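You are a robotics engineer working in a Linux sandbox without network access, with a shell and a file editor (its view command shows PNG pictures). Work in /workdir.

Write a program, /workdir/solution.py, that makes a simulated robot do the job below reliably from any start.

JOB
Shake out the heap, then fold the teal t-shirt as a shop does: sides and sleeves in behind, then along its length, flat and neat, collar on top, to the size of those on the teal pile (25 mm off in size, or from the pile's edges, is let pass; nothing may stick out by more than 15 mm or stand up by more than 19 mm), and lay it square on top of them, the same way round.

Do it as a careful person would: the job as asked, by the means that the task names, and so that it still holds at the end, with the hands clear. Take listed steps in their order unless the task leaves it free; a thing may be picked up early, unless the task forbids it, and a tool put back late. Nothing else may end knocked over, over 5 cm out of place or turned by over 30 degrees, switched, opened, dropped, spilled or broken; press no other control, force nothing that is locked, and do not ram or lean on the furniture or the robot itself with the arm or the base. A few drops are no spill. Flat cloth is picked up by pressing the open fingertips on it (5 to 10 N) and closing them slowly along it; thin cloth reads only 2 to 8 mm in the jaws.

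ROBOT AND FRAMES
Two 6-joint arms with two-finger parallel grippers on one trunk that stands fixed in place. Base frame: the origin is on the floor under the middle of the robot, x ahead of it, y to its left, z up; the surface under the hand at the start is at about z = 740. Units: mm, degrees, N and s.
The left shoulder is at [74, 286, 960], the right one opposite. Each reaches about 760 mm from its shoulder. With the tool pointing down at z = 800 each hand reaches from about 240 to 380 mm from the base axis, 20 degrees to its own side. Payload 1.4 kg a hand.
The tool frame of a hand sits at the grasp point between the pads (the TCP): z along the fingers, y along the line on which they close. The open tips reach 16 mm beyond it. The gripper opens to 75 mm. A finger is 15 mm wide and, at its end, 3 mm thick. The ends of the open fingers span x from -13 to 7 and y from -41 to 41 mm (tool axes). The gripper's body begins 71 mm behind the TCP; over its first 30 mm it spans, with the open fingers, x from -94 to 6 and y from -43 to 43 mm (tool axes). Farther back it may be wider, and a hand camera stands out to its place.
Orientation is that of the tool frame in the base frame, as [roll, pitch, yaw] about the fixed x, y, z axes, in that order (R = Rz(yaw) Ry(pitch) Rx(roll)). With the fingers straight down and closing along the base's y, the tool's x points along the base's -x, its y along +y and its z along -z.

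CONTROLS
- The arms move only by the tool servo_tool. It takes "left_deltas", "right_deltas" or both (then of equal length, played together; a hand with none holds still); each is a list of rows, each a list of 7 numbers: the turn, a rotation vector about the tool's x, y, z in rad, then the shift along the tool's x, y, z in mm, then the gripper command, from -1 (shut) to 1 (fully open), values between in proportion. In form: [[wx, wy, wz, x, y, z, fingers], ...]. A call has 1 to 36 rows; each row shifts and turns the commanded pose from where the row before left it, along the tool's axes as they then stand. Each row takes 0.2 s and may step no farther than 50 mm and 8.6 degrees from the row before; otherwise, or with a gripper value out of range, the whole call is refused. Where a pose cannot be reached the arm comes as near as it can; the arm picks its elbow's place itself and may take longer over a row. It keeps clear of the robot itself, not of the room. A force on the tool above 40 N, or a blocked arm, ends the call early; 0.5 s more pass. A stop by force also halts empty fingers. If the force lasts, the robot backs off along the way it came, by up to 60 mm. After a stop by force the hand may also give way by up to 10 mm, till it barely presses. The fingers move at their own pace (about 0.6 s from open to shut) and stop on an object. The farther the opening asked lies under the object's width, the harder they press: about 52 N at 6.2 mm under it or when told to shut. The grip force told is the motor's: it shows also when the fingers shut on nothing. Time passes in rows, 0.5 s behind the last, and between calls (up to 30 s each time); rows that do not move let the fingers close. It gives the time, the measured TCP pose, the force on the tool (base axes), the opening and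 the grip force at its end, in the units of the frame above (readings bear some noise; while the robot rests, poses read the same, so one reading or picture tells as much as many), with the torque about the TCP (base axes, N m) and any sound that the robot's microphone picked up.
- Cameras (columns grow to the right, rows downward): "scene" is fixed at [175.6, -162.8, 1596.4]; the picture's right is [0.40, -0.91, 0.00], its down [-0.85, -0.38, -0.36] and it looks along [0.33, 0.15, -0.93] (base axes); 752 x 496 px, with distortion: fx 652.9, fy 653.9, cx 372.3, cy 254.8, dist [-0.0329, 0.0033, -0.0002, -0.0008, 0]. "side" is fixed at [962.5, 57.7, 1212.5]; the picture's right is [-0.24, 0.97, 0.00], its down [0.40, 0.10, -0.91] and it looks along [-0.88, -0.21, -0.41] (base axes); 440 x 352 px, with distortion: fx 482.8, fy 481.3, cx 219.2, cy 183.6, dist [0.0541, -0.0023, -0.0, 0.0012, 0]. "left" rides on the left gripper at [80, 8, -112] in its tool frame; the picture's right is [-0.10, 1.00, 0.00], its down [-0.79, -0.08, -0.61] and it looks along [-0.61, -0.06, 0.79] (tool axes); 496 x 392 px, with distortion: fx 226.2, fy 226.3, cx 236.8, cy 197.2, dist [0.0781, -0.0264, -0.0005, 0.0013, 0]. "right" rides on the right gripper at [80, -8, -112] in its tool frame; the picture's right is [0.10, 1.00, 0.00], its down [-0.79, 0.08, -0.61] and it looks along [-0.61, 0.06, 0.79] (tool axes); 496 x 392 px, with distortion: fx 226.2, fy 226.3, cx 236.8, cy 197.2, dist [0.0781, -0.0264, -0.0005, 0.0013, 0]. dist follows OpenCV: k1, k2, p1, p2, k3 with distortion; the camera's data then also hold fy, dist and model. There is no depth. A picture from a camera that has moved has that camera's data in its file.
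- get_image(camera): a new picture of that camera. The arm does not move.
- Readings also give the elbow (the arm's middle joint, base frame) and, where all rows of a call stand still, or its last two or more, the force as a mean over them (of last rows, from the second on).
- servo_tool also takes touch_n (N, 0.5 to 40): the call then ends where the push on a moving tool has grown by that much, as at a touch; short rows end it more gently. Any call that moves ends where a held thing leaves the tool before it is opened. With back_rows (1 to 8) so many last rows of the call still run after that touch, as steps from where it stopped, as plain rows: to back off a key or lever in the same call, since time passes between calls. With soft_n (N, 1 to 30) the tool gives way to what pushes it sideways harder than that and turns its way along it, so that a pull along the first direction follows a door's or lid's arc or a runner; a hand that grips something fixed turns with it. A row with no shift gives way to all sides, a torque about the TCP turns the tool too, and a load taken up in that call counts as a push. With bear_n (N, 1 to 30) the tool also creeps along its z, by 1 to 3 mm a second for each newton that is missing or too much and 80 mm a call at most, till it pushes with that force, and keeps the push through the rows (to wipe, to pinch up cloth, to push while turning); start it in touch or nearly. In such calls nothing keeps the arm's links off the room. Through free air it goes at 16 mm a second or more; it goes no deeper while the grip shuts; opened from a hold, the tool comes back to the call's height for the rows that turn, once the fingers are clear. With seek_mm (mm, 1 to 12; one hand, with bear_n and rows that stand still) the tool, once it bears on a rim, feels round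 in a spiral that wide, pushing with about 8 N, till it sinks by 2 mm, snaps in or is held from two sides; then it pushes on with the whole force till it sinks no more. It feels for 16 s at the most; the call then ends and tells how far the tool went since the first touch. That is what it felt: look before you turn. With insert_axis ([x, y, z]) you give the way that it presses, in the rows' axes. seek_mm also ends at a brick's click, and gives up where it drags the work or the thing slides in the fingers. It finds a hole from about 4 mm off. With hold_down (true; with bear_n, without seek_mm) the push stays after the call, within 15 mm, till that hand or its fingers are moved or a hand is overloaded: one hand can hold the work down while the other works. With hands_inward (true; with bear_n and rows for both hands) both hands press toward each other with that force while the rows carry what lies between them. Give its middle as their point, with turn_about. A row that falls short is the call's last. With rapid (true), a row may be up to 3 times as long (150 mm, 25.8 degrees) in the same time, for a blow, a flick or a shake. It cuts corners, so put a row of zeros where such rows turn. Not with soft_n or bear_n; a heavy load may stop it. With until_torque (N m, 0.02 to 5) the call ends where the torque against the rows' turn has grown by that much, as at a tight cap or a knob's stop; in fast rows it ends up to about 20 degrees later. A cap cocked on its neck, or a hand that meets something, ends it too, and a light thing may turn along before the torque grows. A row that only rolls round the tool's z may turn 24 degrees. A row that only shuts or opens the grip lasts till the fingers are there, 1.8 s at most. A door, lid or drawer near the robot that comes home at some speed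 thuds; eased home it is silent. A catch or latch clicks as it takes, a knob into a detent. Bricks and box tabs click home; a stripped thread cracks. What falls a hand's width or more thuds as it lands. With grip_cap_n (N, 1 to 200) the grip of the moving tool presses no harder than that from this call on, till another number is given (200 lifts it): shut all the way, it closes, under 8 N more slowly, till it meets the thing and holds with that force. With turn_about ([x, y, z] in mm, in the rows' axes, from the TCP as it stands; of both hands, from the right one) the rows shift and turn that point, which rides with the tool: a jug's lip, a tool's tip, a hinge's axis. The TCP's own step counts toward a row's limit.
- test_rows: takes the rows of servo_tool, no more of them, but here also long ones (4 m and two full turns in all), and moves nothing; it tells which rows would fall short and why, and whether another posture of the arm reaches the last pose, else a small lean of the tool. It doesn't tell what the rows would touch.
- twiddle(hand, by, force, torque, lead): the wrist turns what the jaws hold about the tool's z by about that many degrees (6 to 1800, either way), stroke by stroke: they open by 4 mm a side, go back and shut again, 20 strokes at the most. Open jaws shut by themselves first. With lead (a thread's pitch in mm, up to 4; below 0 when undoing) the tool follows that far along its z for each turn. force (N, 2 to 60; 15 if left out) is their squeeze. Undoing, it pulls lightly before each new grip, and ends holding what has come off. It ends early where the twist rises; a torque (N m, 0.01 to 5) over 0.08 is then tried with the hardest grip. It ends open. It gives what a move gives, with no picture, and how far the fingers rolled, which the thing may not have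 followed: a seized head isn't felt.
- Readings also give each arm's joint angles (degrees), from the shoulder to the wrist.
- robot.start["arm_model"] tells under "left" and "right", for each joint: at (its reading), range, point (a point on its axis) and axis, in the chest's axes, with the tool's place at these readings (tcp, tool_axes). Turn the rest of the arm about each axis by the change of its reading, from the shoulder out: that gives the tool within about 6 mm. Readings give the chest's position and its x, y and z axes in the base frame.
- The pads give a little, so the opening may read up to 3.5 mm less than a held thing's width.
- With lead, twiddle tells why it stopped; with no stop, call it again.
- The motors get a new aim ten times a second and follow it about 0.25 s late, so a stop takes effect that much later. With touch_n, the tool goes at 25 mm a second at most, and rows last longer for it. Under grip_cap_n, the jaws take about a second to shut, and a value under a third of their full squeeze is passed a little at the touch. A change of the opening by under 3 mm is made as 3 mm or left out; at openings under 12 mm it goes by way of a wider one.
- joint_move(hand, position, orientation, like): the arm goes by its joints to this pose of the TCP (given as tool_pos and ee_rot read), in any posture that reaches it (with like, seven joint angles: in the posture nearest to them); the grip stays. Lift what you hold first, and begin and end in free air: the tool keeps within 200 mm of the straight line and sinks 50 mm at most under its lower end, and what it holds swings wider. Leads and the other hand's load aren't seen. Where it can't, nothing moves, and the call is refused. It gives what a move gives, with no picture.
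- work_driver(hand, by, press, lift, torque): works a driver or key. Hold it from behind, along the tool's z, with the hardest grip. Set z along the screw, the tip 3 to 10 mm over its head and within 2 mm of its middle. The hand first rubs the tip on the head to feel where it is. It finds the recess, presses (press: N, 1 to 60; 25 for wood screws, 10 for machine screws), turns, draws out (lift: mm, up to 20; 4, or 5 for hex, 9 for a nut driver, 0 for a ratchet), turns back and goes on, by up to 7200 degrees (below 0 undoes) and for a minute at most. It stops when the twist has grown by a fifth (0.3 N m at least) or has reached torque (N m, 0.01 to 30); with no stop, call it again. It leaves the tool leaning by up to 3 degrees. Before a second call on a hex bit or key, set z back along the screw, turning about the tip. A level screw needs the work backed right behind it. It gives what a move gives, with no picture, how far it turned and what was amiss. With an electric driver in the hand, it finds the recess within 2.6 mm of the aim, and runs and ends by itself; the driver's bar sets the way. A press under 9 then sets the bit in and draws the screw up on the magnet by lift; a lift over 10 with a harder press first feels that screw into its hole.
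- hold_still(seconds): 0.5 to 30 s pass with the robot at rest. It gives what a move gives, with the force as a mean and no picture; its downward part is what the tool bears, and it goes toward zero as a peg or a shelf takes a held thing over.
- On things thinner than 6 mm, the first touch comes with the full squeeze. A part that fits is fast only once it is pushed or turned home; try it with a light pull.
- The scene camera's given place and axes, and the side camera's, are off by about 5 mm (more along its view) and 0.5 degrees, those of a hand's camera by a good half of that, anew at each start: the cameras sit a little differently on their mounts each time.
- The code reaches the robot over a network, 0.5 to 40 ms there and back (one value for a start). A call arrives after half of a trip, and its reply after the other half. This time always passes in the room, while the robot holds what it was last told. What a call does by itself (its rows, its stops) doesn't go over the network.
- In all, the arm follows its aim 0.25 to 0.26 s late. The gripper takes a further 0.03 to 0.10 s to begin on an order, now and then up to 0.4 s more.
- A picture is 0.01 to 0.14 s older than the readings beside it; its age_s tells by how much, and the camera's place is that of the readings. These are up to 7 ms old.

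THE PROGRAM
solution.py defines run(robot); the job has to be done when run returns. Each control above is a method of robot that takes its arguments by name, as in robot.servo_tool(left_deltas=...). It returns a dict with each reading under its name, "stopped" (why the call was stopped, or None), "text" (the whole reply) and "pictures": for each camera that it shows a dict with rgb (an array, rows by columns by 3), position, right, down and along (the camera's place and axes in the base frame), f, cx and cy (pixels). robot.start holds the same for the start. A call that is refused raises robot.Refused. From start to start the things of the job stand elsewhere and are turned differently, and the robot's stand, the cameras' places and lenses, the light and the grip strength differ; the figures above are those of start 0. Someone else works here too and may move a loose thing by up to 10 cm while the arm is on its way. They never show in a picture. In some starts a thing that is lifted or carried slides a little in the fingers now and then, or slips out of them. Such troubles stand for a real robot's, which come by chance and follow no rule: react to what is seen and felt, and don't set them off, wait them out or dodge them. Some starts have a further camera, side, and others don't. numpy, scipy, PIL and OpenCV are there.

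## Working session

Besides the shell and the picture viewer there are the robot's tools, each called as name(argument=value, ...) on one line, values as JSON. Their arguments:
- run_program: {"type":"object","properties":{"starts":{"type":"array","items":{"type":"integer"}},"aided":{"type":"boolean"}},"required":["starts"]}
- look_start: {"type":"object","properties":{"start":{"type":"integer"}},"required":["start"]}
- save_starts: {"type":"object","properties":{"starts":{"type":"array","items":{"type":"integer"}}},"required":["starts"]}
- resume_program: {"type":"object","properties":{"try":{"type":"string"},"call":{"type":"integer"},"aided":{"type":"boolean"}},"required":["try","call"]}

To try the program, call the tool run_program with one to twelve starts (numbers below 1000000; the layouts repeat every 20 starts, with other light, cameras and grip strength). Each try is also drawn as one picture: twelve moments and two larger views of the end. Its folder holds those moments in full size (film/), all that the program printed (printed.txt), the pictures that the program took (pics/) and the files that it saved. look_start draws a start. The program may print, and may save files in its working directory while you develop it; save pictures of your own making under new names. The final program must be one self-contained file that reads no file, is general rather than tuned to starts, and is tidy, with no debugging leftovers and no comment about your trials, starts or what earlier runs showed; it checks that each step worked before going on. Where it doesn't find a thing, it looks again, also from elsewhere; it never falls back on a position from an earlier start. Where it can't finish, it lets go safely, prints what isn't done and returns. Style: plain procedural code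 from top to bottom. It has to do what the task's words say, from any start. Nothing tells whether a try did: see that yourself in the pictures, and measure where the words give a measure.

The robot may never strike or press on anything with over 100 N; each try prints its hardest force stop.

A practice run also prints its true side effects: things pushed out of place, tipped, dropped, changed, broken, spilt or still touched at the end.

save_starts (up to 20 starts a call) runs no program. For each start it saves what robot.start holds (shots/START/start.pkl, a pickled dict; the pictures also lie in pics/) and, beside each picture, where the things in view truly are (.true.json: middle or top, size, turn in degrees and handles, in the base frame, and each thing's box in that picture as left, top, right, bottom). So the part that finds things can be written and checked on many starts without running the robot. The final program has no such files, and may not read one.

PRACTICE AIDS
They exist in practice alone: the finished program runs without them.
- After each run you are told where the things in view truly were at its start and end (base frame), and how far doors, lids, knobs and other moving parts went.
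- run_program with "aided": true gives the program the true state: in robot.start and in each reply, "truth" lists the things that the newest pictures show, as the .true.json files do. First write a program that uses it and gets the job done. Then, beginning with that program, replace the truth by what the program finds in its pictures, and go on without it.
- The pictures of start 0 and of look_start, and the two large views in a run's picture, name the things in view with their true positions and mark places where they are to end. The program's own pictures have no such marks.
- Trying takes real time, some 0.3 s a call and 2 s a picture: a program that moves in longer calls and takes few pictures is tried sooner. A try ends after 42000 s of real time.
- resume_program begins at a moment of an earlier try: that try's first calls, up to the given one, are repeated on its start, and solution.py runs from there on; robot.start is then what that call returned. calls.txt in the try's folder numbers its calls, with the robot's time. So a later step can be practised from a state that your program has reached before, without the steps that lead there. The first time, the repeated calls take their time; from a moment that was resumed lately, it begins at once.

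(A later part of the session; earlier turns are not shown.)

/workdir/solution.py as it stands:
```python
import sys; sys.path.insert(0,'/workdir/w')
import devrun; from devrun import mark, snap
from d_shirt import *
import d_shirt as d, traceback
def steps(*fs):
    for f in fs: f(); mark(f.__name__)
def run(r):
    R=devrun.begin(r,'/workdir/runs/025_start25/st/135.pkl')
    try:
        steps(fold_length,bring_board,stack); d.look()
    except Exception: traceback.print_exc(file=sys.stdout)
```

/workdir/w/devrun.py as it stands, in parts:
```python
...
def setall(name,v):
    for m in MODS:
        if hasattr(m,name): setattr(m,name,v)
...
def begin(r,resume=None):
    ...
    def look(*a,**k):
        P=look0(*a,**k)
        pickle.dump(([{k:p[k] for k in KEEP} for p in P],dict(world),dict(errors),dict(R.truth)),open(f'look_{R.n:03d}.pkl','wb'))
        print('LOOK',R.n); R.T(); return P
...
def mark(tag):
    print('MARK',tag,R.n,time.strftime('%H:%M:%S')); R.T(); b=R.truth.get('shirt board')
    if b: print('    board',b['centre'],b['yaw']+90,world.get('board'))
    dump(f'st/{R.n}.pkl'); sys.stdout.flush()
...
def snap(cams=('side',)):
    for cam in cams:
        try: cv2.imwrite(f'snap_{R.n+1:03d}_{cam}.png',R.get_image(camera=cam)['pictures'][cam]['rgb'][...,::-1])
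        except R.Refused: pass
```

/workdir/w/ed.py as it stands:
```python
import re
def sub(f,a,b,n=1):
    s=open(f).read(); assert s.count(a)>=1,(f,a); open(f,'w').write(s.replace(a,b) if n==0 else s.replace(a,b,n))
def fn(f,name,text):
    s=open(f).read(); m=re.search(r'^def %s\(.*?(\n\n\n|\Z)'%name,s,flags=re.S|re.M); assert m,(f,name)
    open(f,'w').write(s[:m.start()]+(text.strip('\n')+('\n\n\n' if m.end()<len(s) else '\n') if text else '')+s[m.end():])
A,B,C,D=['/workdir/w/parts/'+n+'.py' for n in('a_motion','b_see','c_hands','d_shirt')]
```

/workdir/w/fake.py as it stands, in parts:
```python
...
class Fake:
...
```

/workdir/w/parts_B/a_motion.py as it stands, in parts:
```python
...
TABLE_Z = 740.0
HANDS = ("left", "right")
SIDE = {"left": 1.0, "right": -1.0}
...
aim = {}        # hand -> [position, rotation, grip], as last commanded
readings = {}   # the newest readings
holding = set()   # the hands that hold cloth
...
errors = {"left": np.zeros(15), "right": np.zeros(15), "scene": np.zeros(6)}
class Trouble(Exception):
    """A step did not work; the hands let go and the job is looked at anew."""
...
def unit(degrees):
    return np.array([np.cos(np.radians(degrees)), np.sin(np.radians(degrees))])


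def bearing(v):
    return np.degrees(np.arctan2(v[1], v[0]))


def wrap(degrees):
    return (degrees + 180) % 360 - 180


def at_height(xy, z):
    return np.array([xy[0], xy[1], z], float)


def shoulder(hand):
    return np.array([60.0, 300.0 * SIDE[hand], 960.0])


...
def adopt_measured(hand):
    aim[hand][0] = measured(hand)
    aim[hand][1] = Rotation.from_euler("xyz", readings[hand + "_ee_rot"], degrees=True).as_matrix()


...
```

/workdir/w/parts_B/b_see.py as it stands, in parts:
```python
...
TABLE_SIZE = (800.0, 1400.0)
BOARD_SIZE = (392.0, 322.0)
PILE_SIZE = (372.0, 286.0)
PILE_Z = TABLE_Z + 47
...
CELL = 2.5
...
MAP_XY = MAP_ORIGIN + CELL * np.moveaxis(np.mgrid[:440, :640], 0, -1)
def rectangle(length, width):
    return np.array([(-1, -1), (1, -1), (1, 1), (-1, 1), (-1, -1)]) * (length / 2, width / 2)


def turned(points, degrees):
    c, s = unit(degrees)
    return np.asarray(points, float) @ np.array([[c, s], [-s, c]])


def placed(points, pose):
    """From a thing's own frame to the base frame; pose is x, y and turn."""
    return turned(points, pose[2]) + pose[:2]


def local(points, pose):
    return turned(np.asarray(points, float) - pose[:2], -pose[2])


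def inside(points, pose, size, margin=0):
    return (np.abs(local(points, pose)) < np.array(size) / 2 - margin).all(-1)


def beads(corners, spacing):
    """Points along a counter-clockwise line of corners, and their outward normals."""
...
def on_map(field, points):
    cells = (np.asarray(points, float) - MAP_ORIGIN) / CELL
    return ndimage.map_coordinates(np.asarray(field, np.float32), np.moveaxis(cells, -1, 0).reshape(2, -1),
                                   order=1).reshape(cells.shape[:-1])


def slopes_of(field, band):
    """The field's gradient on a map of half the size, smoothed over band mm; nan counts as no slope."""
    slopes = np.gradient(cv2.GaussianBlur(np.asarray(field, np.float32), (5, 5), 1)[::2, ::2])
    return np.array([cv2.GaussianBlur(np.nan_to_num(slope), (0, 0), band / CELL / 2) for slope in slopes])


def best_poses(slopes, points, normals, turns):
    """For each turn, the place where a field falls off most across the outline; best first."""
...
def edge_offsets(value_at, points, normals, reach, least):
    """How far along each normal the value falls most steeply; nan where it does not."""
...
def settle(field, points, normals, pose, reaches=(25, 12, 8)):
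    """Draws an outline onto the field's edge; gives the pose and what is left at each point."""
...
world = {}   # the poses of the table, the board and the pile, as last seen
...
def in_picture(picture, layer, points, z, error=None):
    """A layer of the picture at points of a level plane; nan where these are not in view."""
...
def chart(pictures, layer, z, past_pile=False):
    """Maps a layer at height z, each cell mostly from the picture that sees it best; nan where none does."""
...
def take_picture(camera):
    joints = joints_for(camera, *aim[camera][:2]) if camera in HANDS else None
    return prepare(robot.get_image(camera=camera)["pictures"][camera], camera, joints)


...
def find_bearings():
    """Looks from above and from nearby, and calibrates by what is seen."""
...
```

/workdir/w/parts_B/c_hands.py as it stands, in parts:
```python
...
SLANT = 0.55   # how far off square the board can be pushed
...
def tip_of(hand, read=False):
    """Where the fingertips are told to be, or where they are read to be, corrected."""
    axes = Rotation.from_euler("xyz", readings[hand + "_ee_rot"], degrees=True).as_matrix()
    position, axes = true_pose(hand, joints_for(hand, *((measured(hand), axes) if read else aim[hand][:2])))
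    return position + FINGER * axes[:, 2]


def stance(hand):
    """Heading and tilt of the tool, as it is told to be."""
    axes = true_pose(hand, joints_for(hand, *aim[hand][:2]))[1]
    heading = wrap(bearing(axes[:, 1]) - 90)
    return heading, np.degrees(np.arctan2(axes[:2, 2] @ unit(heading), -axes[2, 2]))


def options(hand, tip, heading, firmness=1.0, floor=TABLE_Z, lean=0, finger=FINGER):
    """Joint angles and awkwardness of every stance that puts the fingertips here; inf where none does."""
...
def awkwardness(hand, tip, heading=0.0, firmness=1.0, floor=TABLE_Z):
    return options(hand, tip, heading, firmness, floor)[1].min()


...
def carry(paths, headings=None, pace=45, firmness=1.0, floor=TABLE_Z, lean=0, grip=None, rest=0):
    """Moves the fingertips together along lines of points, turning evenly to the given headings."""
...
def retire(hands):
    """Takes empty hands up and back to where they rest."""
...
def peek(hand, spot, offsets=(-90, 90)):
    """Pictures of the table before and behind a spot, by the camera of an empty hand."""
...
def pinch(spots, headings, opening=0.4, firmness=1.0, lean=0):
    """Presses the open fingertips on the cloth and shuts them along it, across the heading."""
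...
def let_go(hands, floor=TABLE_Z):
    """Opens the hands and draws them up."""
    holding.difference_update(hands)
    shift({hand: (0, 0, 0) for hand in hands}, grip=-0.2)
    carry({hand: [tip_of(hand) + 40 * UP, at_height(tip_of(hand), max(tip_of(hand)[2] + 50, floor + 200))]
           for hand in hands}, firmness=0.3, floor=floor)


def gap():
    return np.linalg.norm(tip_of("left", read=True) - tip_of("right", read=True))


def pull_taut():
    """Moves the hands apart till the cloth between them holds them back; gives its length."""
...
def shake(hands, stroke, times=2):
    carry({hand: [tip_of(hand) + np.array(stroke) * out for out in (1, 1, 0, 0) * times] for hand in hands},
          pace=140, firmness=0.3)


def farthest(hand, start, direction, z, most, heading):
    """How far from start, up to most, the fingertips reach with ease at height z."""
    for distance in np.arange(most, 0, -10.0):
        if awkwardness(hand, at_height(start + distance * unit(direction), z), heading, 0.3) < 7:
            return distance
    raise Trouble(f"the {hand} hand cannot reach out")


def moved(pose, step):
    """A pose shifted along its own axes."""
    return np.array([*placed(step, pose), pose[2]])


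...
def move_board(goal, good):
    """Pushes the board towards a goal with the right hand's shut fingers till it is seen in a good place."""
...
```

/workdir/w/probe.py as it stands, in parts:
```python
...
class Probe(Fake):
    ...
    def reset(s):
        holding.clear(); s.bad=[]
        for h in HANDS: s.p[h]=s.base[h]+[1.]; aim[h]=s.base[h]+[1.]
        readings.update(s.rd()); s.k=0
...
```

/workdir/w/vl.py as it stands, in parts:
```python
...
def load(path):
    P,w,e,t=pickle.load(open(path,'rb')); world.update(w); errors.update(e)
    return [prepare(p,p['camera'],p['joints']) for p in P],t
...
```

View /workdir/w/o.png

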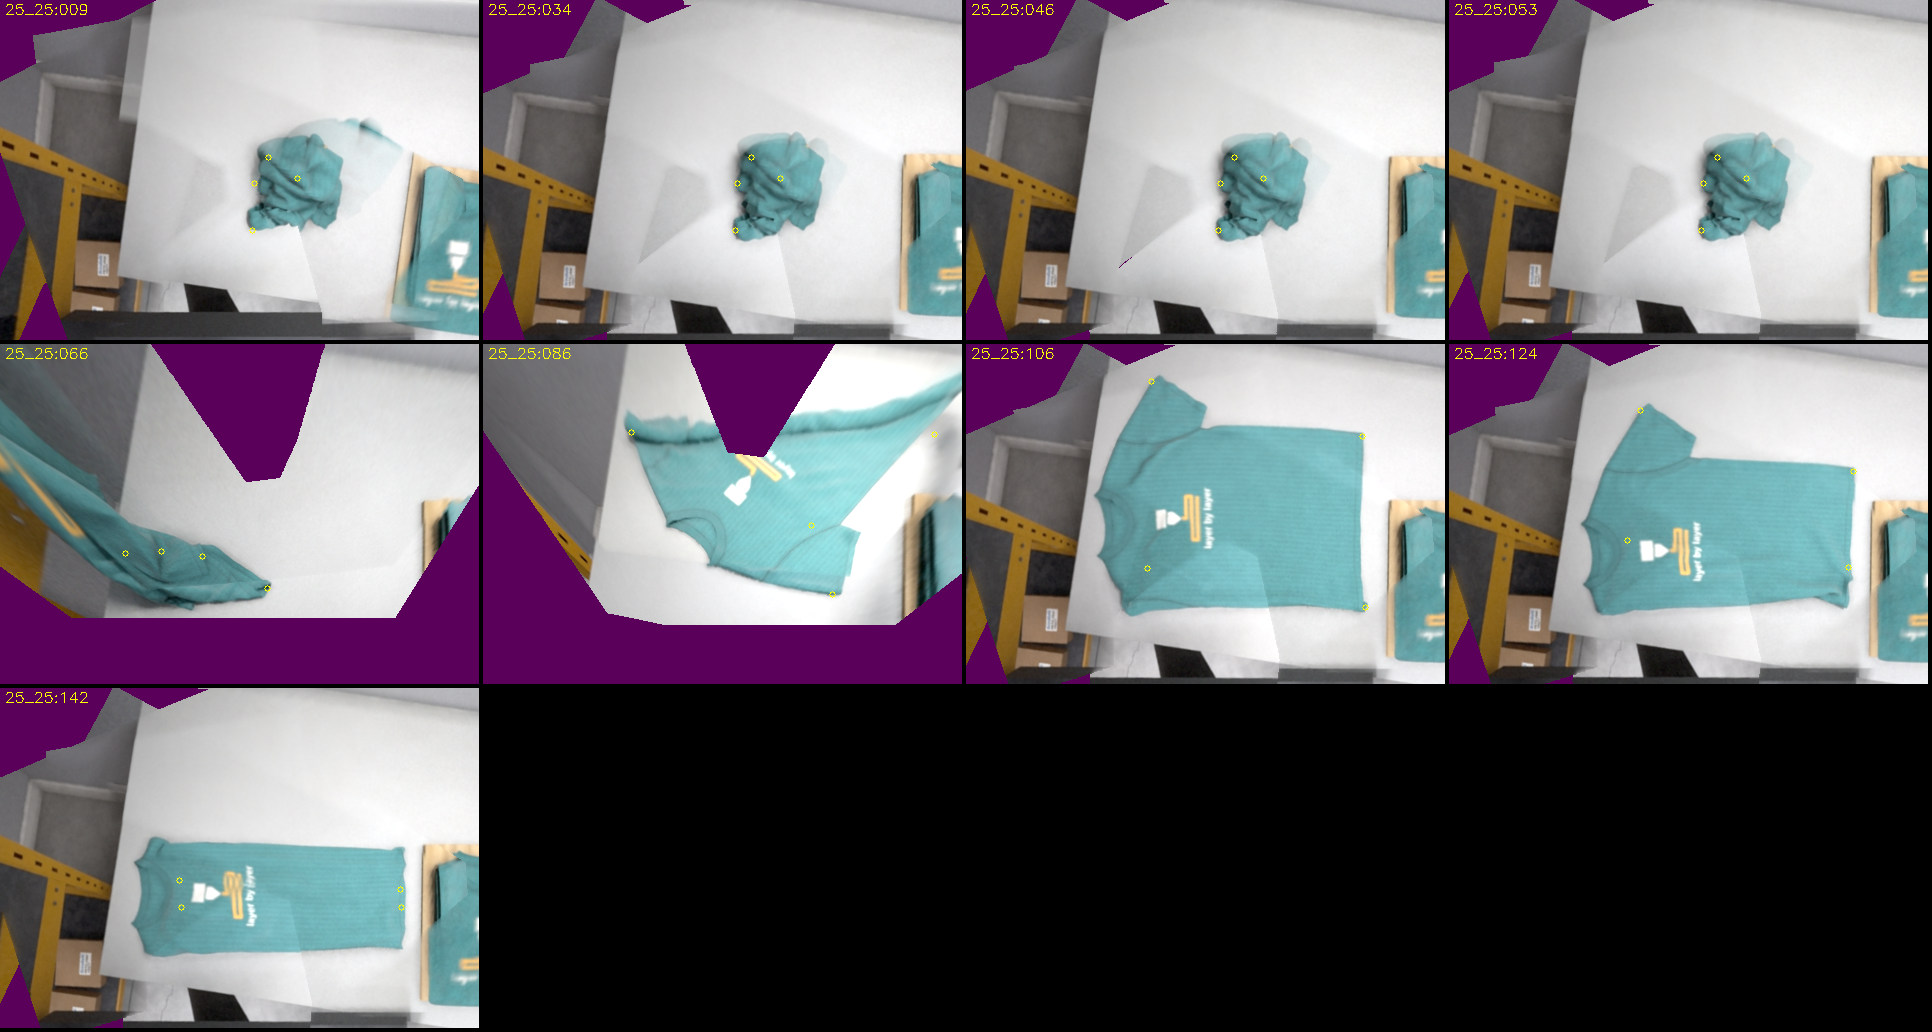

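```bash
cd /workdir; diff -q w/parts/d_shirt.py w/parts_B/d_shirt.py; cat > w/parts/d_shirt.py <<'E'
from c_hands import *
# ---------------------------------------------------------------- finding the shirt

# The shirt's own frame starts in the middle of its hem; x runs across it, and the collar lies towards -y.
HALF_OUTLINE = -np.array([(231, 0), (238, 395), (278, 380), (368, 492), (338, 528), (213, 607),
                          (93, 657), (78, 673), (50, 658), (20, 652)], float)
OUTLINE = np.vstack([HALF_OUTLINE, HALF_OUTLINE[::-1] * (-1, 1), HALF_OUTLINE[:1]])
FOLD = 139.0   # from the middle to a side fold
SHOULDER, COLLAR = -637.0, -673.0   # where a side fold meets the shoulder, and where the collar ends


def largest_patch(field):
    labels, count = ndimage.label(ndimage.binary_opening(field > 0.5, iterations=2))
    sizes = np.bincount(labels.ravel())[1:]
    if not count or sizes.max() * CELL ** 2 < 8000:
        raise Trouble("the shirt is not in sight")
    return ndimage.binary_fill_holes(ndimage.binary_dilation(labels == 1 + sizes.argmax(), iterations=3, mask=field > 0.5))


def cloth_on_table(pictures, z=TABLE_Z + 3):
    """A map that is 1 on the shirt, 0 on the bare table and nan where neither is seen; and the shirt's cells."""
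    field = chart(pictures, "cloth", z, past_pile=True)
    shirt = largest_patch(field)
    return np.where(shirt, np.fmax(field, ndimage.binary_erosion(shirt, iterations=2)), field), shirt


def heap_on_table():
    """The cells that the shirt covers in every view, so that its height adds nothing to its outline."""
    pictures = look()
    views = [in_picture(picture, "cloth", MAP_XY, TABLE_Z + 6) for picture in pictures]
    views.append(np.where(np.abs(MAP_XY[..., 1] + 40) < 240,
                          in_picture(take_picture("scene"), "cloth", MAP_XY, TABLE_Z + 6), np.nan))
    return largest_patch(np.where(inside(MAP_XY, world["board"], BOARD_SIZE, -10), 0, np.fmin.reduce(views)))


def outermost_tip(shirt, origin):
    """The shirt's tip that is farthest from origin: where to pinch it, and the way that it points."""
    points = MAP_XY[shirt]
    tip = points[np.linalg.norm(points - origin, axis=1).argmax()]
    direction = bearing(tip - points[np.linalg.norm(points - tip, axis=1) < 60].mean(0))
    tip = points[np.linalg.norm(points - tip, axis=1) < 25].mean(0)
    return tip, direction


def piece(wanted):
    points, normals = beads(OUTLINE, 8)
    keep = wanted(*points.T)
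    return points[keep], normals[keep]


HEM_PIECE = piece(lambda x, y: (x > -20) & (y > -180))
FAR_SHOULDER_PIECE = piece(lambda x, y: (x > -110) & (y < -590))
FAR_SLEEVE_PIECE = piece(lambda x, y: (x > 150) & (y < -400))
NEAR_SLEEVE_PIECE = piece(lambda x, y: (x < 90) & (y < -300))


def fit(field, outline, pose, tolerance=5):
    """Settles a piece of the outline on the map; gives its pose and the share of it that fits."""
    pose, off = settle(field, *outline, pose)
    return pose, np.mean(np.abs(off) < tolerance)


def search(field, outline, turns, tolerance=5):
    poses = best_poses(slopes_of(field, tolerance + 1), *outline, turns)
    return max((fit(field, outline, pose, tolerance) for pose in poses[:5]), key=lambda found: found[1])


def edge_at(field, pose, start, end, reach=45):
    """How far the cloth's edge lies outside of a line in the frame of pose; outside is on the line's right."""
    points, normals = beads(np.array([start, end], float), 8)
    off = edge_offsets(lambda p: on_map(field, p), placed(points, pose), turned(normals, pose[2]), reach, 0.3)
    if np.isfinite(off).mean() < 0.3:
        raise Trouble("an edge of the shirt is not where it should be")
    return np.nanmedian(off)


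def shows_print(pictures, pose):
    chest = placed(np.mgrid[-70:71:5, -530:-420:5].reshape(2, -1).T, pose)
    share = np.mean(on_map(chart(pictures, "teal", TABLE_Z + 3), chest) < 0.4)
    print("print", share)
    return share > 0.08


# ---------------------------------------------------------------- room on the table

def on_table(points, margin):
    return inside(points, world["table"], TABLE_SIZE, margin).all()


def reach(hand, spot):
    return np.linalg.norm(spot - shoulder(hand)[:2], axis=-1)


def choose_bed():
    """Where to lay the shirt for its folds: collar to the right, on the table and in reach."""
    def fits(bed):
        near = placed([(-FOLD, 0), (-FOLD, SHOULDER)], bed)
        return (on_table(near, 0) and on_table(placed((300, 0), bed), 10) and near[:, 0].min() > 262
                and reach("right", near[0]) < 655)

    return min(filter(fits, np.mgrid[390:480:5, 150:340:10, -6:9:1].reshape(3, -1).T.astype(float)),
               key=lambda bed: placed((0, -450), bed)[0] - 0.5 * bed[1] + 2 * abs(bed[2]))


def board_places(side, turn):
    """Places on the table to which the board can be pushed from where it belongs, the nearest first."""
    for distance in range(0, 520, 10):
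        for slant in sorted(np.linspace(-0.9, 0.9, 9) * SLANT, key=abs):
            pose = np.array([*placed(distance * np.array([slant, side]), world["home"]), turn])
            if on_table(placed(rectangle(*BOARD_SIZE), pose), -25):
                yield pose


def make_room():
    """Slides the board to the right till it is clear of the bed, but still in reach."""
    def effort(pose):
        return reach("right", placed((0, -BOARD_SIZE[1] / 2), pose)).clip(570) + 0.3 * np.linalg.norm(pose - world["home"])

    def room(pose):
        return COLLAR - local(placed(rectangle(*BOARD_SIZE), pose), world["bed"])[:, 1].max()

    goal = min((pose for pose in board_places(-1, world["bed"][2]) if room(pose) > 42), key=effort)
    print("room", goal, reach("right", placed((0, -BOARD_SIZE[1] / 2), goal)))
    move_board(goal, lambda pose: room(pose) > 25)


# ---------------------------------------------------------------- from a heap to a flat shirt

def across(direction, hand, spot):
    """The heading at which the jaws shut along a direction."""
    outward = bearing(spot - shoulder(hand)[:2]) / 2
    return outward + wrap(2 * (direction + 90 - outward)) / 2


def pinch_tip(hand, shirt, origin):
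    spot, direction = outermost_tip(shirt, origin)
    pinch({hand: spot}, {hand: across(direction, hand, spot)})


def raised(hand, height):
    return at_height(tip_of(hand), max(tip_of(hand)[2], TABLE_Z + height))


def take_heap():
    """Takes the shirt by its outermost tip, with the right hand if that reaches it."""
    shirt = heap_on_table()
    middle = MAP_XY[shirt].mean(0)
    shirt &= np.minimum(reach("left", MAP_XY), reach("right", MAP_XY)) < 680
    shirt &= inside(MAP_XY, world["table"], TABLE_SIZE, 15) & (MAP_XY[..., 0] > 250)
    spot, _ = outermost_tip(shirt, middle)
    pinch_tip("right" if reach("right", spot) < max(650, reach("left", spot)) else "left", shirt, middle)


def hand_over():
    """The left hand trails the shirt to the right, where the right hand takes the same tip."""
    retire(["right"])
    carry({"left": [raised("left", 160), (420, 170, 1400), (420, 140, 1100), (420, -150, TABLE_Z + 50),
                    (420, -200, TABLE_Z + 15)]}, {"left": -45}, 60, 0.1)
    let_go(["left"])
    retire(["left"])
    pinch_tip("right", heap_on_table(), (420, 370))


def shake_out(middle):
    """Shakes the shirt from the right hand, and takes the trailing corner with the left; gives their distance."""
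    for trail in ([(390, -190, 1410), (430, -340, 1260)], [(390, -120, 1140), (430, -340, 1020)]):
        retire(["left"])
        carry({"right": [raised("right", 160), (400, -10, 1300), (360, -20, 1490)]}, {"right": 45}, 60, 0.1)
        shake(["right"], (-60, -110, 0))
        carry({"right": trail}, {"right": 0}, 40, 0.1)
        _, shirt = cloth_on_table(peek("left", (380, 20)))
        if MAP_XY[shirt][:, 1].max() > -200:
            pinch_tip("left", shirt & (MAP_XY[..., 1] > -250), (430, -540))
            half = min(gap(), 630) / 2
            carry({hand: [raised(hand, 90), (450, middle + SIDE[hand] * half, 1290)] for hand in HANDS},
                  dict.fromkeys(HANDS, 0), 60, 0.3)
            return pull_taut()
    raise Trouble("the shirt does not hang down from the hand")


def lay_away(middle, length):
    """Shakes the shirt between the hands and draws it away over the table, so that what hangs down lies flat."""
    shake(HANDS, (-130, 0, 0))
    ends = {hand: np.array([740, middle + SIDE[hand] * (length + 16) / 2]) for hand in HANDS}
    back = min(farthest(hand, ends[hand], 180, TABLE_Z + 450, 490, 0) for hand in HANDS)
    carry({hand: [at_height(ends[hand] - (x, 0), TABLE_Z + z) for x, z in ((back, 450), (0, 90), (0, 75))]
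           for hand in HANDS}, dict.fromkeys(HANDS, 0), 40, 0.3)


def take_one_side():
    """Regrips till the hands hold a sleeve and the hem's corner on the same side, with the front away from them."""
    middle = max(y for y in range(-200, 31, 5) if on_table((740, y + 375), 0))
    for attempt in range(10):
        if "right" not in holding:
            hand_over()
        length = shake_out(middle)
        print("diagonal", length)
        if length < 705:   # not yet a sleeve and the opposite corner
            let_go(["left" if length > 600 and attempt % 3 < 2 else "right"])
            continue
        lay_away(middle, length)
        let_go(["right"])
        pictures = peek("right", (400, middle - 90))
        pose, share = search(cloth_on_table(pictures)[0], NEAR_SLEEVE_PIECE, range(-63, -26, 3), 14)
        print("sleeve", pose, share)
        if share > 0.55:
            pinch({"right": placed(SLEEVE_GRIP, pose)}, {"right": pose[2] + 90})
            if not shows_print(pictures, pose):
                return
            let_go(["left"])
    raise Trouble("the shirt would not open")


# ---------------------------------------------------------------- folding

SLEEVE_GRIP = np.array([-350.0, -492.0])


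def fold_near_side():
    """Swings the shirt out, draws it face down onto the bed, and lays the side that is held back over it."""
    bed = world["bed"]
    headings = {"left": bed[2], "right": bed[2] + 70}
    lanes = {"left": -2, "right": SLEEVE_GRIP[1] - 6}

    def path(*steps):
        return {hand: [at_height(placed((step[k][0], lanes[hand]), bed), TABLE_Z + step[k][1]) for step in steps]
                for k, hand in enumerate(HANDS)}

    hanging = path(((40, 575), (40, 700)))
    carry({hand: [raised(hand, 90), *hanging[hand]] for hand in HANDS}, headings, 60, 0.3)
    shake(HANDS, (-130, 0, 0))
    devrun.snap()
    high, low = (farthest("right", placed((0, lanes["right"]), bed), bed[2], TABLE_Z + z, 370, bed[2] + 20) for z in (670, 455))
    print("fling", high, low)
    carry(path(((high, 545), (high, 670)), ((low, 330), (low, 455))), {"left": bed[2], "right": bed[2] + 30}, 125, 0.3)
    devrun.snap()
    carry(path(((-FOLD, 75), (-FOLD - 5, 225))), {"left": bed[2], "right": bed[2] + 90}, 40, 0.3)
    devrun.snap()
    print("turning at", [local(tip_of(hand, read=True)[:2], bed) for hand in HANDS], [tip_of(hand, read=True)[2] for hand in HANDS])
    carry(path(((-FOLD + 35, 55), (-FOLD + 110, 140)), ((-FOLD + 62, 20), (-FOLD + 180, 22))), pace=35)
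    devrun.snap()
    let_go(HANDS)
    retire(HANDS)


def fold_far_side():
    """Turns the far side and its sleeve over like a page, about a line that is parallel to the near fold."""
    pictures = look()
    field, _ = cloth_on_table(pictures)
    turns = world["bed"][2] + np.arange(-21, 22, 3)
    (hem, hem_share), (top, top_share) = search(field, HEM_PIECE, turns), search(field, FAR_SHOULDER_PIECE, turns)
    sleeve, sleeve_share = fit(field, FAR_SLEEVE_PIECE, top)
    print("inspect", hem, hem_share, top, top_share, sleeve, sleeve_share)
    if min(hem_share, top_share, sleeve_share) < 0.5 or shows_print(pictures, top):
        raise Trouble("the shirt does not lie flat and face down")
    wide = [edge_at(field, frame, (-FOLD, y + 60), (-FOLD, y - 60), 70) for frame, y in ((hem, -90), (top, -540))]
    near = [placed((-FOLD - off, y), frame) for off, (frame, y) in zip(wide, ((hem, -90), (top, -540)))]
    print("near fold too wide by", wide, near)
    fold = moved(np.array([*near[0], bearing(near[0] - near[1]) - 90]), (2 * FOLD, 0))
    out = max(x for x in range(250, 336, 5) if x == 250 or reach("right", placed((x, -490), sleeve)) < 678)
    spots = {"left": placed((222, -9), hem), "right": placed((out, -490), sleeve)}
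    pinch(spots, {"left": hem[2] - 45, "right": sleeve[2]})
    paths = {}
    for hand, slack in (("left", 20), ("right", 30)):
        radius, y = local(spots[hand], fold)
        paths[hand] = [at_height(placed(((radius - slack * angle / 180) * unit(angle)[0], y), fold),
                                 TABLE_Z + 10 + angle / 15 + 0.7 * radius * unit(angle)[1]) for angle in range(30, 181, 30)]
    carry({hand: path[:3] for hand, path in paths.items()}, pace=35)
    devrun.snap()
    carry({hand: path[3:] for hand, path in paths.items()}, {"left": fold[2] - 90, "right": fold[2]}, pace=35)
    devrun.snap()
    world["strip"] = moved(fold, (-FOLD, 90))
    let_go(HANDS)
    retire(HANDS)


def side_edges(field, pose, y):
    """Where the near and the far edge of the folded shirt are, around y in the frame of pose."""
    return (-FOLD - edge_at(field, pose, (-FOLD, y + 30), (-FOLD, y - 30)),
            FOLD + edge_at(field, pose, (FOLD, y - 30), (FOLD, y + 30)))


def fold_length():
    """Lifts the hem, which draws the shirt up to the left, and lays it over onto the shoulders."""
    field, _ = cloth_on_table(look(), TABLE_Z + 7)
    strip = world["strip"]
    strip = moved(strip, (0, edge_at(field, strip, (100, 0), (-100, 0))))
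    print("strip", strip, np.array([side_edges(field, strip, y) for y in range(-40, -600, -110)]).T,
          edge_at(field, strip, (-25, -652), (25, -652)))
    near, far = side_edges(field, strip, -40)
    lanes = {"left": far - 16, "right": near + 16}
    pinch({hand: placed((lanes[hand], -14), strip) for hand in HANDS}, {"left": strip[2] - 25, "right": strip[2] + 45}, lean=32)
    lanes = {hand: lanes[hand] + 3 * SIDE[hand] for hand in HANDS}
    crease = max(y for y in range(-100, 41, 5) if y == -100 or on_table(placed((FOLD, y), strip), 25))

    def path(*steps):
        return {hand: [at_height(placed((lanes[hand], y), strip), TABLE_Z + z) for y, z in steps] for hand in HANDS}

    carry(path((-14, 50), (crease, 300)), pace=35, lean=40)
    devrun.snap(("side", "scene"))
    carry(path((crease - 130, 235), (crease - 240, 115), (crease - 285, 35)), {"left": strip[2] - 30, "right": strip[2] + 25}, 35, lean=32)
    devrun.snap(("side", "scene"))
    world["packet"] = moved(strip, ((near + far) / 2, crease - 180))
    let_go(HANDS)
    retire(HANDS)


# ---------------------------------------------------------------- onto the pile

STACK_HEADINGS = {"left": -60, "right": -55}


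def bring_board():
    """Slides the board up to the folded shirt, where both hands can lay that on the pile."""
    def effort(pose):
        return max(awkwardness(hand, at_height(placed((150, 120 * SIDE[hand]), pose), PILE_Z + 20),
                               pose[2] + STACK_HEADINGS[hand], 0.3, PILE_Z) for hand in HANDS)

    def room(pose):
        return -PILE_SIZE[0] / 2 - local(placed(rectangle(*BOARD_SIZE), pose), world["packet"])[:, 1].max()

    goal = min((pose for pose in board_places(1, world["packet"][2]) if room(pose) > 50),
               key=lambda pose: np.linalg.norm(pose[:2] - (410, -150)))
    print("board goal", goal, effort(goal), effort(goal - (0, 20, 0)))
    move_board(goal, lambda pose: effort(pose) < 7 and pose[1] > goal[1] - 30)


def stack():
    """Takes the folded shirt by its open end, turns it, and lays it over onto the pile."""
    pictures = look()


def put_board_back():
    home = world["home"]
    move_board(home, lambda pose: abs(local(home[:2], pose)[1]) < 15)
E
cat > w/t_fake.py <<'E'
import sys; sys.path.insert(0,'/workdir/w')
import devrun,devlog,fake,pickle,time,traceback
from d_shirt import *
import d_shirt as d, c_hands as ch, a_motion as am
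def rig(F,s):
    W,E=pickle.load(open(f'/workdir/w/cal_{s}.pkl','rb')); world.update(W); errors.update(E); world['home']=world['board']
    devrun.setall('take_picture',lambda c:None); devrun.setall('find_board',lambda p:None); d.look=lambda *a:0; d.peek=PEEK
    def mb(g,good): world['board']=g
    d.move_board=mb
    world['bed']=bed=choose_bed(); print('==',s,world['table'],bed)
    d.heap_on_table=lambda:np.ones(MAP_XY.shape[:2],bool); d.cloth_on_table=lambda *a:(None,np.ones(MAP_XY.shape[:2],bool))
    d.outermost_tip=lambda s,o:(np.array([380,10.]),90) if holding else (np.array([400,-190.]),-90) if o[1]==370 else (np.array([560,250.]),30)
    d.fit=lambda f,o,p,*a:(p,1); d.edge_at=lambda *a:0; d.shows_print=lambda *a:False
    def srch(f,o,t,tol=5):
        if o is NEAR_SLEEVE_PIECE: return np.array([*(np.array([320,tip_of('left')[1]-310])-turned((-368,-492),-47)),-47]),1
        return (world['packet'],1) if 'packet' in world else (bed,1)
    world.pop('packet',0); d.search=srch; F.L=770
PEEK=ch.peek
if __name__=='__main__':
  devlog.quiet=lambda:None
  d.devrun=devrun; devrun.snap=lambda *a:0
  V='-v' in sys.argv
  for s in [int(a) for a in sys.argv[1:] if a!='-v']:
    holding.clear(); F=fake.Fake()
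    devrun.setall('robot',devlog.Tap(F,am) if V else F); readings.update(F.start)
    for h in HANDS: aim[h]=[None,None,1.0]; adopt_measured(h)
    rig(F,s)
    try:
        for f in (make_room,take_heap,take_one_side,fold_near_side,fold_far_side,fold_length,bring_board,stack):
            t0=time.time(); t=F.t; f(); print(' ',f.__name__,round(time.time()-t0,1),round(F.t-t))
    except Trouble: print(traceback.format_exc()[-900:])
E
python3 w/t_fake.py 20 22 32 38
```

```text
== 20 [ 554.4 -423.   -14.6] [470. 260.  -6.]
room [ 373.2 -611.6   -6. ] 557.045613954197
  make_room 0.0 0
  take_heap 0.0 4
diagonal 769.8689090586521
sleeve [930.8  24.3 -47. ] 1
  take_one_side 0.7 55
fling 270.0 370.0
nt call last):
  File "/workdir/w/t_fake.py", line 30, in <module>
    t0=time.time(); t=F.t; f(); print(' ',f.__name__,round(time.time()-t0,1),round(F.t-t))
                           ~^^
  File "/workdir/w/parts/d_shirt.py", line 235, in fold_near_side
    carry(path(((high, 545), (high, 670)), ((low, 330), (low, 455))), {"left": bed[2], "right": bed[2] + 30}, 125, 0.3)
    ~~~~~^^^^^^^^^^^^^^^^^^^^^^^^^^^^^^^^^^^^^^^^^^^^^^^^^^^^^^^^^^^^^^^^^^^^^^^^^^^^^^^^^^^^^^^^^^^^^^^^^^^^^^^^^^^^^^
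  File "/workdir/w/parts/c_hands.py", line 79, in carry
    routes[hand] = postures(hand, tips, turning, firmness, floor, lean, first)
                   ~~~~~~~~^^^^^^^^^^^^^^^^^^^^^^^^^^^^^^^^^^^^^^^^^^^^^^^^^^^
  File "/workdir/w/parts/c_hands.py", line 57, in postures
    raise Trouble(f"the {hand} hand cannot reach {np.round(tip)}")
a_motion.Trouble: the left hand cannot reach [ 838.  219. 1070.]

== 22 [ 549.4 -372.7   -3.8] [415. 310.  -1.]
room [ 389.9 -568.2   -1. ] 539.6150185778176
  make_room 0.0 0
  take_heap 0.0 4
diagonal 763.1844142860581
sleeve [930.8  86.  -47. ] 1
  take_one_side 0.6 55
fling 290.0 370.0
turning at [array([-139.,   -2.]), array([-144., -498.])] [814.9999999999997, 964.9999999999999]
  fold_near_side 0.4 17
inspect [415. 310.  -1.] 1 [415. 310.  -1.] 1 [415. 310.  -1.] 1
near fold too wide by [0, 0] [array([274.5, 222.4]), array([ 266.6, -227.5])]
  fold_far_side 0.2 13
strip [415. 310.  -1.] [[-139. -139. -139. -139. -139. -139.]
 [ 139.  139.  139.  139.  139.  139.]] 0
  fold_length 0.2 15
board goal [ 429.9 -273.3   -1. ] inf inf
  bring_board 0.0 0
  stack 0.0 0
== 32 [ 648.3 -148.8   14.1] [410. 320.   1.]
room [ 567.  -561.9    1. ] 662.3483508216224
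  make_room 0.0 0
  take_heap 0.0 4
diagonal 766.7745619792881
sleeve [930.8 177.8 -47. ] 1
  take_one_side 0.6 55
fling 250.0 370.0
turning at [array([-139.,   -2.]), array([-144., -498.])] [815.0, 964.9999999999994]
  fold_near_side 0.4 17
inspect [410. 320.   1.] 1 [410. 320.   1.] 1 [410. 320.   1.] 1
near fold too wide by [0, 0] [array([272.6, 227.6]), array([ 280.4, -222.3])]
  fold_far_side 0.2 13
strip [410. 320.   1.] [[-139. -139. -139. -139. -139. -139.]
 [ 139.  139.  139.  139.  139.  139.]] 0
  fold_length 0.2 15
board goal [ 469.2 -225.3    1. ] 0.9965999999999999 2.63142386017773
  bring_board 0.0 0
  stack 0.0 0
== 38 [ 637.7 -214.6   10. ] [405. 320.   0.]
room [ 496.1 -563.7    0. ] 608.7484957294919
  make_room 0.0 0
  take_heap 0.0 4
diagonal 764.0669482779207
sleeve [930.8 176.4 -47. ] 1
  take_one_side 0.6 55
fling 290.0 370.0
turning at [array([-139.,   -2.]), array([-144., -498.])] [814.9999999999998, 964.9999999999999]
  fold_near_side 0.4 17
inspect [405. 320.   0.] 1 [405. 320.   0.] 1 [405. 320.   0.] 1
near fold too wide by [0, 0] [array([266., 230.]), array([ 266., -220.])]
  fold_far_side 0.2 13
strip [405. 320.   0.] [[-139. -139. -139. -139. -139. -139.]
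 [ 139.  139.  139.  139.  139.  139.]] 0
  fold_length 0.2 15
board goal [ 448.1 -221.     0. ] 0.94035 1.145465130180562
  bring_board 0.0 0
  stack 0.0 0
```

```bash
cd /workdir; python3 - <<'E'
import sys; sys.path.insert(0,'w')
from ed import *
sub(D,"key=lambda bed: placed((0, -450), bed)[0] - 0.5 * bed[1] + 2 * abs(bed[2]))","key=lambda bed: placed((0, -320), bed)[0] - 0.5 * bed[1] + 2 * abs(bed[2]))")
sub(D,'''high, low = (farthest("right", placed((0, lanes["right"]), bed), bed[2], TABLE_Z + z, 370, bed[2] + 20) for z in (670, 455))''',
'''high, low = (min(farthest(hand, placed((0, lanes[hand]), bed), bed[2], TABLE_Z + z - 125 * (hand == "left"), 370, bed[2])
                     for hand in HANDS) for z in (670, 455))''')
E
cat > w/drv_probe.py <<'E'
import sys; sys.path.insert(0,'/workdir/w')
import devrun,probe,pickle,traceback,t_fake
from d_shirt import *
import d_shirt as d
def run(r):
    devrun.begin(r); F=probe.Probe(r); devrun.setall('robot',F); devrun.snap=lambda *a:print(F.k,np.array([stance(h) for h in HANDS]).ravel().round(),end=" ")
    d.print=lambda *a:0
    for s in (20,25,22,32,38):
        t_fake.rig(F,s)
        for fs in ((make_room,take_heap,take_one_side,fold_near_side),(fold_far_side,),(fold_length,),(bring_board,stack)):
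            F.reset()
            try:
                for f in fs: f()
            except Trouble as e: print(e)
            print(s,f.__name__,F.bad)
E
cat > w/drv_full.py <<'E'
import sys; sys.path.insert(0,'/workdir/w')
import devrun; from devrun import mark
from d_shirt import *
import d_shirt as d, traceback
def run(r):
    devrun.begin(r)
    try:
        find_bearings(); world['home']=world['board']; world['bed']=choose_bed(); print(world['bed']); mark('cal')
        for step in (make_room, take_heap, take_one_side, fold_near_side, fold_far_side, fold_length, bring_board, stack):
            step(); mark(step.__name__)
    except Exception: traceback.print_exc(file=sys.stdout)
E
cp w/drv_probe.py solution.py
```

```text
(no output)
```

run_program(starts=[25], aided=true)

```text
start 25: the program ran to its end; ended at 19 s after 321 calls; force stops 0; side effects: none; picture: runs/034_start25/film.png
truly, at the start (base frame, mm): teal t-shirt middle [487.0, -131.0, 784.0], its own corners (two of the hem, then the upper outer ends) [[493.0, -37.0, 744.0], [504.0, -144.0, 742.0], [375.0, -33.0, 752.0], [557.0, -72.0, 741.0]], the middle of its top edge [440.0, -235.0, 745.0], 12% lying open
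truly, at the end (base frame, mm): teal t-shirt middle [487.0, -131.0, 784.0], its own corners (two of the hem, then the upper outer ends) [[493.0, -37.0, 744.0], [504.0, -144.0, 742.0], [375.0, -33.0, 752.0], [557.0, -72.0, 741.0]], the middle of its top edge [440.0, -235.0, 745.0], 12% lying open; folded teal t-shirt middle [339.0, -544.0, 777.0], turned -100.0 degrees; smoked cupboard door middle [-28.0, 478.0, 1228.0], turned to 0.0 degrees (shut 0.0, open 110.0)
truly, parts that move: smoked cupboard door turns from 0 (shut) to 110 (open) degrees: 0 at the start, 0 to 0 on the way, 0 at the end
```

```bash
cd /workdir; cat runs/034*/log.txt | cut -c1-400
```

```text
#1 1r 1.6s 5R  |l 334,262,1105 e-0,0,-6 F0,0,-1 w0.0 |r 338,-300,1114 e1,-0,2 F0,0,-1 w0.0
== 20 [ 554.4 -423.   -14.6] [460. 250.  -5.]
40 [-5. 75. 45. 99.] 41 [ -5. 102.   5. 117.] 42 [-5. 24. 80. 33.] 43 [-5. 15. 80. 18.] 20 fold_near_side []
5 [-40.  30.  -5.  33.] 6 [-90.   9.  -5.  18.] 20 fold_far_side []
5 [-30.  39.  45.  60.] 6 [-35.  33.  25.  24.] 20 fold_length [(1, 10, ['row 9 '], {'meet the other arm'}, 20.0), (5, 11, ['row 11, 12 '], {'meet the other arm'}, 14.0), (6, 13, ['row 1, 2 '], {'meet the other arm'}, 57.0)]
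20 stack []
== 25 [ 524.2 -399.2   -9. ] [405. 270.   0.]
40 [ 0. 69. 50. 99.] 41 [  0.  84.  10. 117.] 42 [ 0. 15. 85. 33.] 43 [ 0.  9. 85. 18.] 25 fold_near_side []
5 [-35.  15.   0.  33.] 6 [-85.   6.   0.  18.] 25 fold_far_side []
5 [-25.  39.  50.  54.] 6 [-30.  33.  45.  24.] 25 fold_length [(5, 11, ['row 12 '], {'meet the other arm'}, 31.0), (6, 13, ['row 1 '], {'meet the other arm'}, 14.0)]
25 stack []
== 22 [ 549.4 -372.7   -3.8] [405. 300.   0.]
40 [ 0. 72. 50. 99.] 41 [  0.  90.  15. 117.] 42 [ 0. 18. 85. 33.] 43 [ 0. 12. 85. 18.] 22 fold_near_side []
5 [-30.  18.   0.  27.] 6 [-85.  -6.   0.  15.] 22 fold_far_side []
5 [-25.  39.  80.  54.] 6 [-30.  33.  25.   3.] 22 fold_length [(5, 11, ['row 12 '], {'meet the other arm'}, 22.0), (6, 13, ['row 2, 3, 4, 5, 6 '], {'meet the other arm'}, 30.0), (8, 4, ['row 5 '], {'meet the other arm'}, 16.0), (9, 7, ['row 1 '], {'meet the other arm'}, 10.0)]
22 stack []
== 32 [ 648.3 -148.8   14.1] [410. 320.   1.]
40 [  1.  69.  61. 102.] 41 [  1.  78.   6. 117.] 42 [ 1. 15. 86. 33.] 43 [ 1. 12. 86. 18.] 32 fold_near_side []
5 [-44.  18.   6.  33.] 6 [-84.  15.   1.  21.] 32 fold_far_side []
5 [-24.  39.  61.  69.] 6 [-29.  33.  41.  24.] 32 fold_length [(5, 11, ['row 12 '], {'meet the other arm'}, 26.0), (6, 13, ['row 1 '], {'meet the other arm'}, 14.0)]
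32 stack []
== 38 [ 637.7 -214.6   10. ] [405. 320.   0.]
40 [ 0. 72. 60. 99.] 41 [  0.  90.  15. 117.] 42 [ 0. 18. 85. 33.] 43 [ 0. 12. 85. 18.] 38 fold_near_side []
5 [-40.  21.   0.  27.] 6 [-85.  15.   0.  18.] 38 fold_far_side []
5 [-25.  39.  80.  66.] 6 [-30.  33.  55.  21.] 38 fold_length [(5, 11, ['row 12 '], {'meet the other arm'}, 8.0), (6, 13, ['row 1, 2 '], {'meet the other arm'}, 46.0), (8, 4, ['row 5 '], {'meet the other arm'}, 39.0), (9, 8, ['row 1 '], {'meet the other arm'}, 13.0)]
38 stack []
```

```bash
cd /workdir; cat > w/t8.py <<'E'
from vl import *
for s in (20,22,25,27,32,33,38):
    W,E=pickle.load(open(f'/workdir/w/cal_{s}.pkl','rb')); world.update(W); errors.update(E); world['home']=world['board']
    out=[]
    for x in (340,370,400,430,460):
      o=[]
      for fl in (PILE_Z,TABLE_Z):
        for y in range(-480,-100,10):
            J,c=options('left',np.array([x+150,y+120,PILE_Z+15]),-55,0.3,fl)
            if c.min()<7: o.append((y,int(TILTS.ravel()[c.argmin()]))); break
      out.append((x,o))
    print(s,out)
E
cd w; python3 t8.py
```

```text
20 [(340, [(-350, 48), (-410, 63)]), (370, [(-330, 48), (-390, 63)]), (400, [(-300, 48), (-370, 63)]), (430, [(-270, 48), (-340, 63)]), (460, [(-230, 48), (-310, 63)])]
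22 [(340, [(-360, 48), (-420, 63)]), (370, [(-330, 48), (-400, 63)]), (400, [(-300, 48), (-370, 63)]), (430, [(-270, 48), (-340, 63)]), (460, [(-240, 48), (-310, 63)])]
25 [(340, [(-370, 48), (-430, 63)]), (370, [(-350, 48), (-410, 63)]), (400, [(-320, 48), (-380, 63)]), (430, [(-290, 48), (-360, 63)]), (460, [(-260, 48), (-330, 63)])]
27 [(340, [(-350, 48), (-420, 63)]), (370, [(-330, 48), (-390, 63)]), (400, [(-300, 48), (-370, 63)]), (430, [(-270, 48), (-340, 63)]), (460, [(-230, 48), (-310, 63)])]
32 [(340, [(-360, 48), (-420, 63)]), (370, [(-340, 48), (-400, 63)]), (400, [(-310, 48), (-380, 63)]), (430, [(-280, 48), (-350, 63)]), (460, [(-250, 48), (-320, 63)])]
33 [(340, [(-340, 48), (-410, 63)]), (370, [(-320, 48), (-380, 63)]), (400, [(-290, 48), (-360, 63)]), (430, [(-260, 48), (-330, 63)]), (460, [(-220, 48), (-300, 63)])]
38 [(340, [(-360, 48), (-420, 63)]), (370, [(-330, 48), (-400, 63)]), (400, [(-300, 48), (-370, 63)]), (430, [(-270, 48), (-340, 63)]), (460, [(-230, 48), (-310, 63)])]
```

```bash
cd /workdir; python3 - <<'E'
import sys; sys.path.insert(0,'w')
from ed import *
sub(D,'''{"left": strip[2] - 25, "right": strip[2] + 45}, lean=32)''','''{"left": strip[2] + Q[0], "right": strip[2] + Q[1]}, lean=Q[2])''')
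sub(D,'''    crease = max(y for y in range(-100, 41, 5) if y == -100 or on_table(placed((FOLD, y), strip), 25))
''','''    crease = Q[3] - strip[1]
''')
sub(D,'''carry(path((-14, 50), (crease, 300)), pace=35, lean=40)''','''carry(path((-20, 50), (crease, 300)), {"left": strip[2] + Q[4], "right": strip[2] + Q[5]}, 35, lean=Q[6])''')
sub(D,'''{"left": strip[2] - 30, "right": strip[2] + 25}, 35, lean=32)''','''{"left": strip[2] + Q[7], "right": strip[2] + Q[8]}, 35, lean=Q[9])''')
sub(D,"def fold_length():","Q=[-35,50,32,210,-45,75,65,-35,30,40]\ndef fold_length():")
E
cat > solution.py <<'E'
import sys; sys.path.insert(0,'/workdir/w')
import devrun,probe,pickle,traceback,t_fake
from d_shirt import *
import d_shirt as d
def run(r):
    devrun.begin(r); F=probe.Probe(r); devrun.setall('robot',F); devrun.snap=lambda *a:print(F.k,np.array([stance(h) for h in HANDS]).ravel().round(),end=" ")
    d.print=lambda *a:0
    for s in (20,25,22,32,38):
        t_fake.rig(F,s); world['strip']=world['bed']
        for Q in ([-35,50,32,210,-45,75,65,-35,30,40],[-40,55,40,200,-45,60,55,-35,30,40],[-45,60,40,230,-55,85,75,-35,30,40]):
            F.reset(); d.Q=Q
            try: fold_length()
            except Trouble as e: print(e)
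            print(s,F.bad)
E
```

```text
(no output)
```

run_program(starts=[25], aided=true)

```text
start 25: the program ran to its end; ended at 9 s after 136 calls; force stops 0; side effects: none; picture: runs/035_start25/film.png
truly, at the start (base frame, mm): teal t-shirt middle [487.0, -131.0, 784.0], its own corners (two of the hem, then the upper outer ends) [[493.0, -37.0, 744.0], [504.0, -144.0, 742.0], [375.0, -33.0, 752.0], [557.0, -72.0, 741.0]], the middle of its top edge [440.0, -235.0, 745.0], 12% lying open
truly, at the end (base frame, mm): teal t-shirt middle [487.0, -131.0, 784.0], its own corners (two of the hem, then the upper outer ends) [[493.0, -37.0, 744.0], [504.0, -144.0, 742.0], [375.0, -33.0, 752.0], [557.0, -72.0, 741.0]], the middle of its top edge [440.0, -235.0, 745.0], 12% lying open; folded teal t-shirt middle [339.0, -544.0, 777.0], turned -100.0 degrees; smoked cupboard door middle [-28.0, 478.0, 1228.0], turned to 0.0 degrees (shut 0.0, open 110.0)
truly, parts that move: smoked cupboard door turns from 0 (shut) to 110 (open) degrees: 0 at the start, 0 to 0 on the way, 0 at the end
```

```bash
cd /workdir; cat runs/035*/log.txt | sed 's/meet the other arm/M/g' | cut -c1-400
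```

```text
#1 1r 1.6s 5R  |l 334,262,1105 e-0,0,-6 F0,0,-1 w0.0 |r 338,-300,1114 e1,-0,2 F0,0,-1 w0.0
== 20 [ 554.4 -423.   -14.6] [460. 250.  -5.]
5 [-50.  63.  70.  63.] 6 [-40.  42.  40.  36.] 20 [(1, 10, ['row 9 '], {'M'}, 25.0)]
5 [-50.  54.  55.  54.] 6 [-40.  42.  40.  33.] 20 []
5 [-60.  81.  80.  75.] 6 [-40.  42.  40.  39.] 20 []
== 25 [ 524.2 -399.2   -9. ] [405. 270.   0.]
5 [-45.  63.  75.  63.] 6 [-35.  42.  50.  33.] 25 []
5 [-45.  54.  60.  54.] 6 [-35.  42.  55.  39.] 25 []
5 [-50.  75.  85.  75.] 6 [-35.  42.  50.  33.] 25 []
== 22 [ 549.4 -372.7   -3.8] [405. 300.   0.]
5 [-45.  63.  90.  63.] 6 [-35.  42.  65.  33.] 22 []
5 [-45.  54.  75.  54.] 6 [-35.  42.  65.  33.] 22 []
5 [-50.  75.  90.  75.] 6 [-35.  42.  65.  33.] 22 []
== 32 [ 648.3 -148.8   14.1] [410. 320.   1.]
5 [-44.  63.  76.  63.] 6 [-34.  42.  46.  36.] 32 []
5 [-44.  54.  61.  54.] 6 [-34.  42.  46.  36.] 32 []
5 [-54.  75.  86.  75.] 6 [-34.  42.  46.  36.] 32 []
== 38 [ 637.7 -214.6   10. ] [405. 320.   0.]
5 [-45.  63.  85.  63.] 6 [-35.  42.  55.  27.] 38 []
5 [-45.  54.  75.  54.] 6 [-35.  42.  55.  27.] 38 []
5 [-55.  75.  90.  72.] 6 [-35.  42.  55.  27.] 38 []
```

```bash
cd /workdir; python3 - <<'E'
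import sys; sys.path.insert(0,'w')
from ed import *
s=open(D).read().replace("Q=[-35,50,32,210,-45,75,65,-35,30,40]\n","")
for i,v in enumerate([-40,55,40,215,-48,70,62,-35,30,40]): s=s.replace(f"+ Q[{i}]",f"+ {v}" if v>0 else f"- {-v}").replace(f"Q[{i}]",str(v))
open(D,'w').write(s)
E
cp w/drv_full.py solution.py; python3 w/t_fake.py 25 | tail -5
```

```text
 [ 139.  139.  139.  139.  139.  139.]] 0
  fold_length 0.3 15
board goal [ 433.7 -365.9    0. ] inf inf
  bring_board 0.0 0
  stack 0.0 0
```

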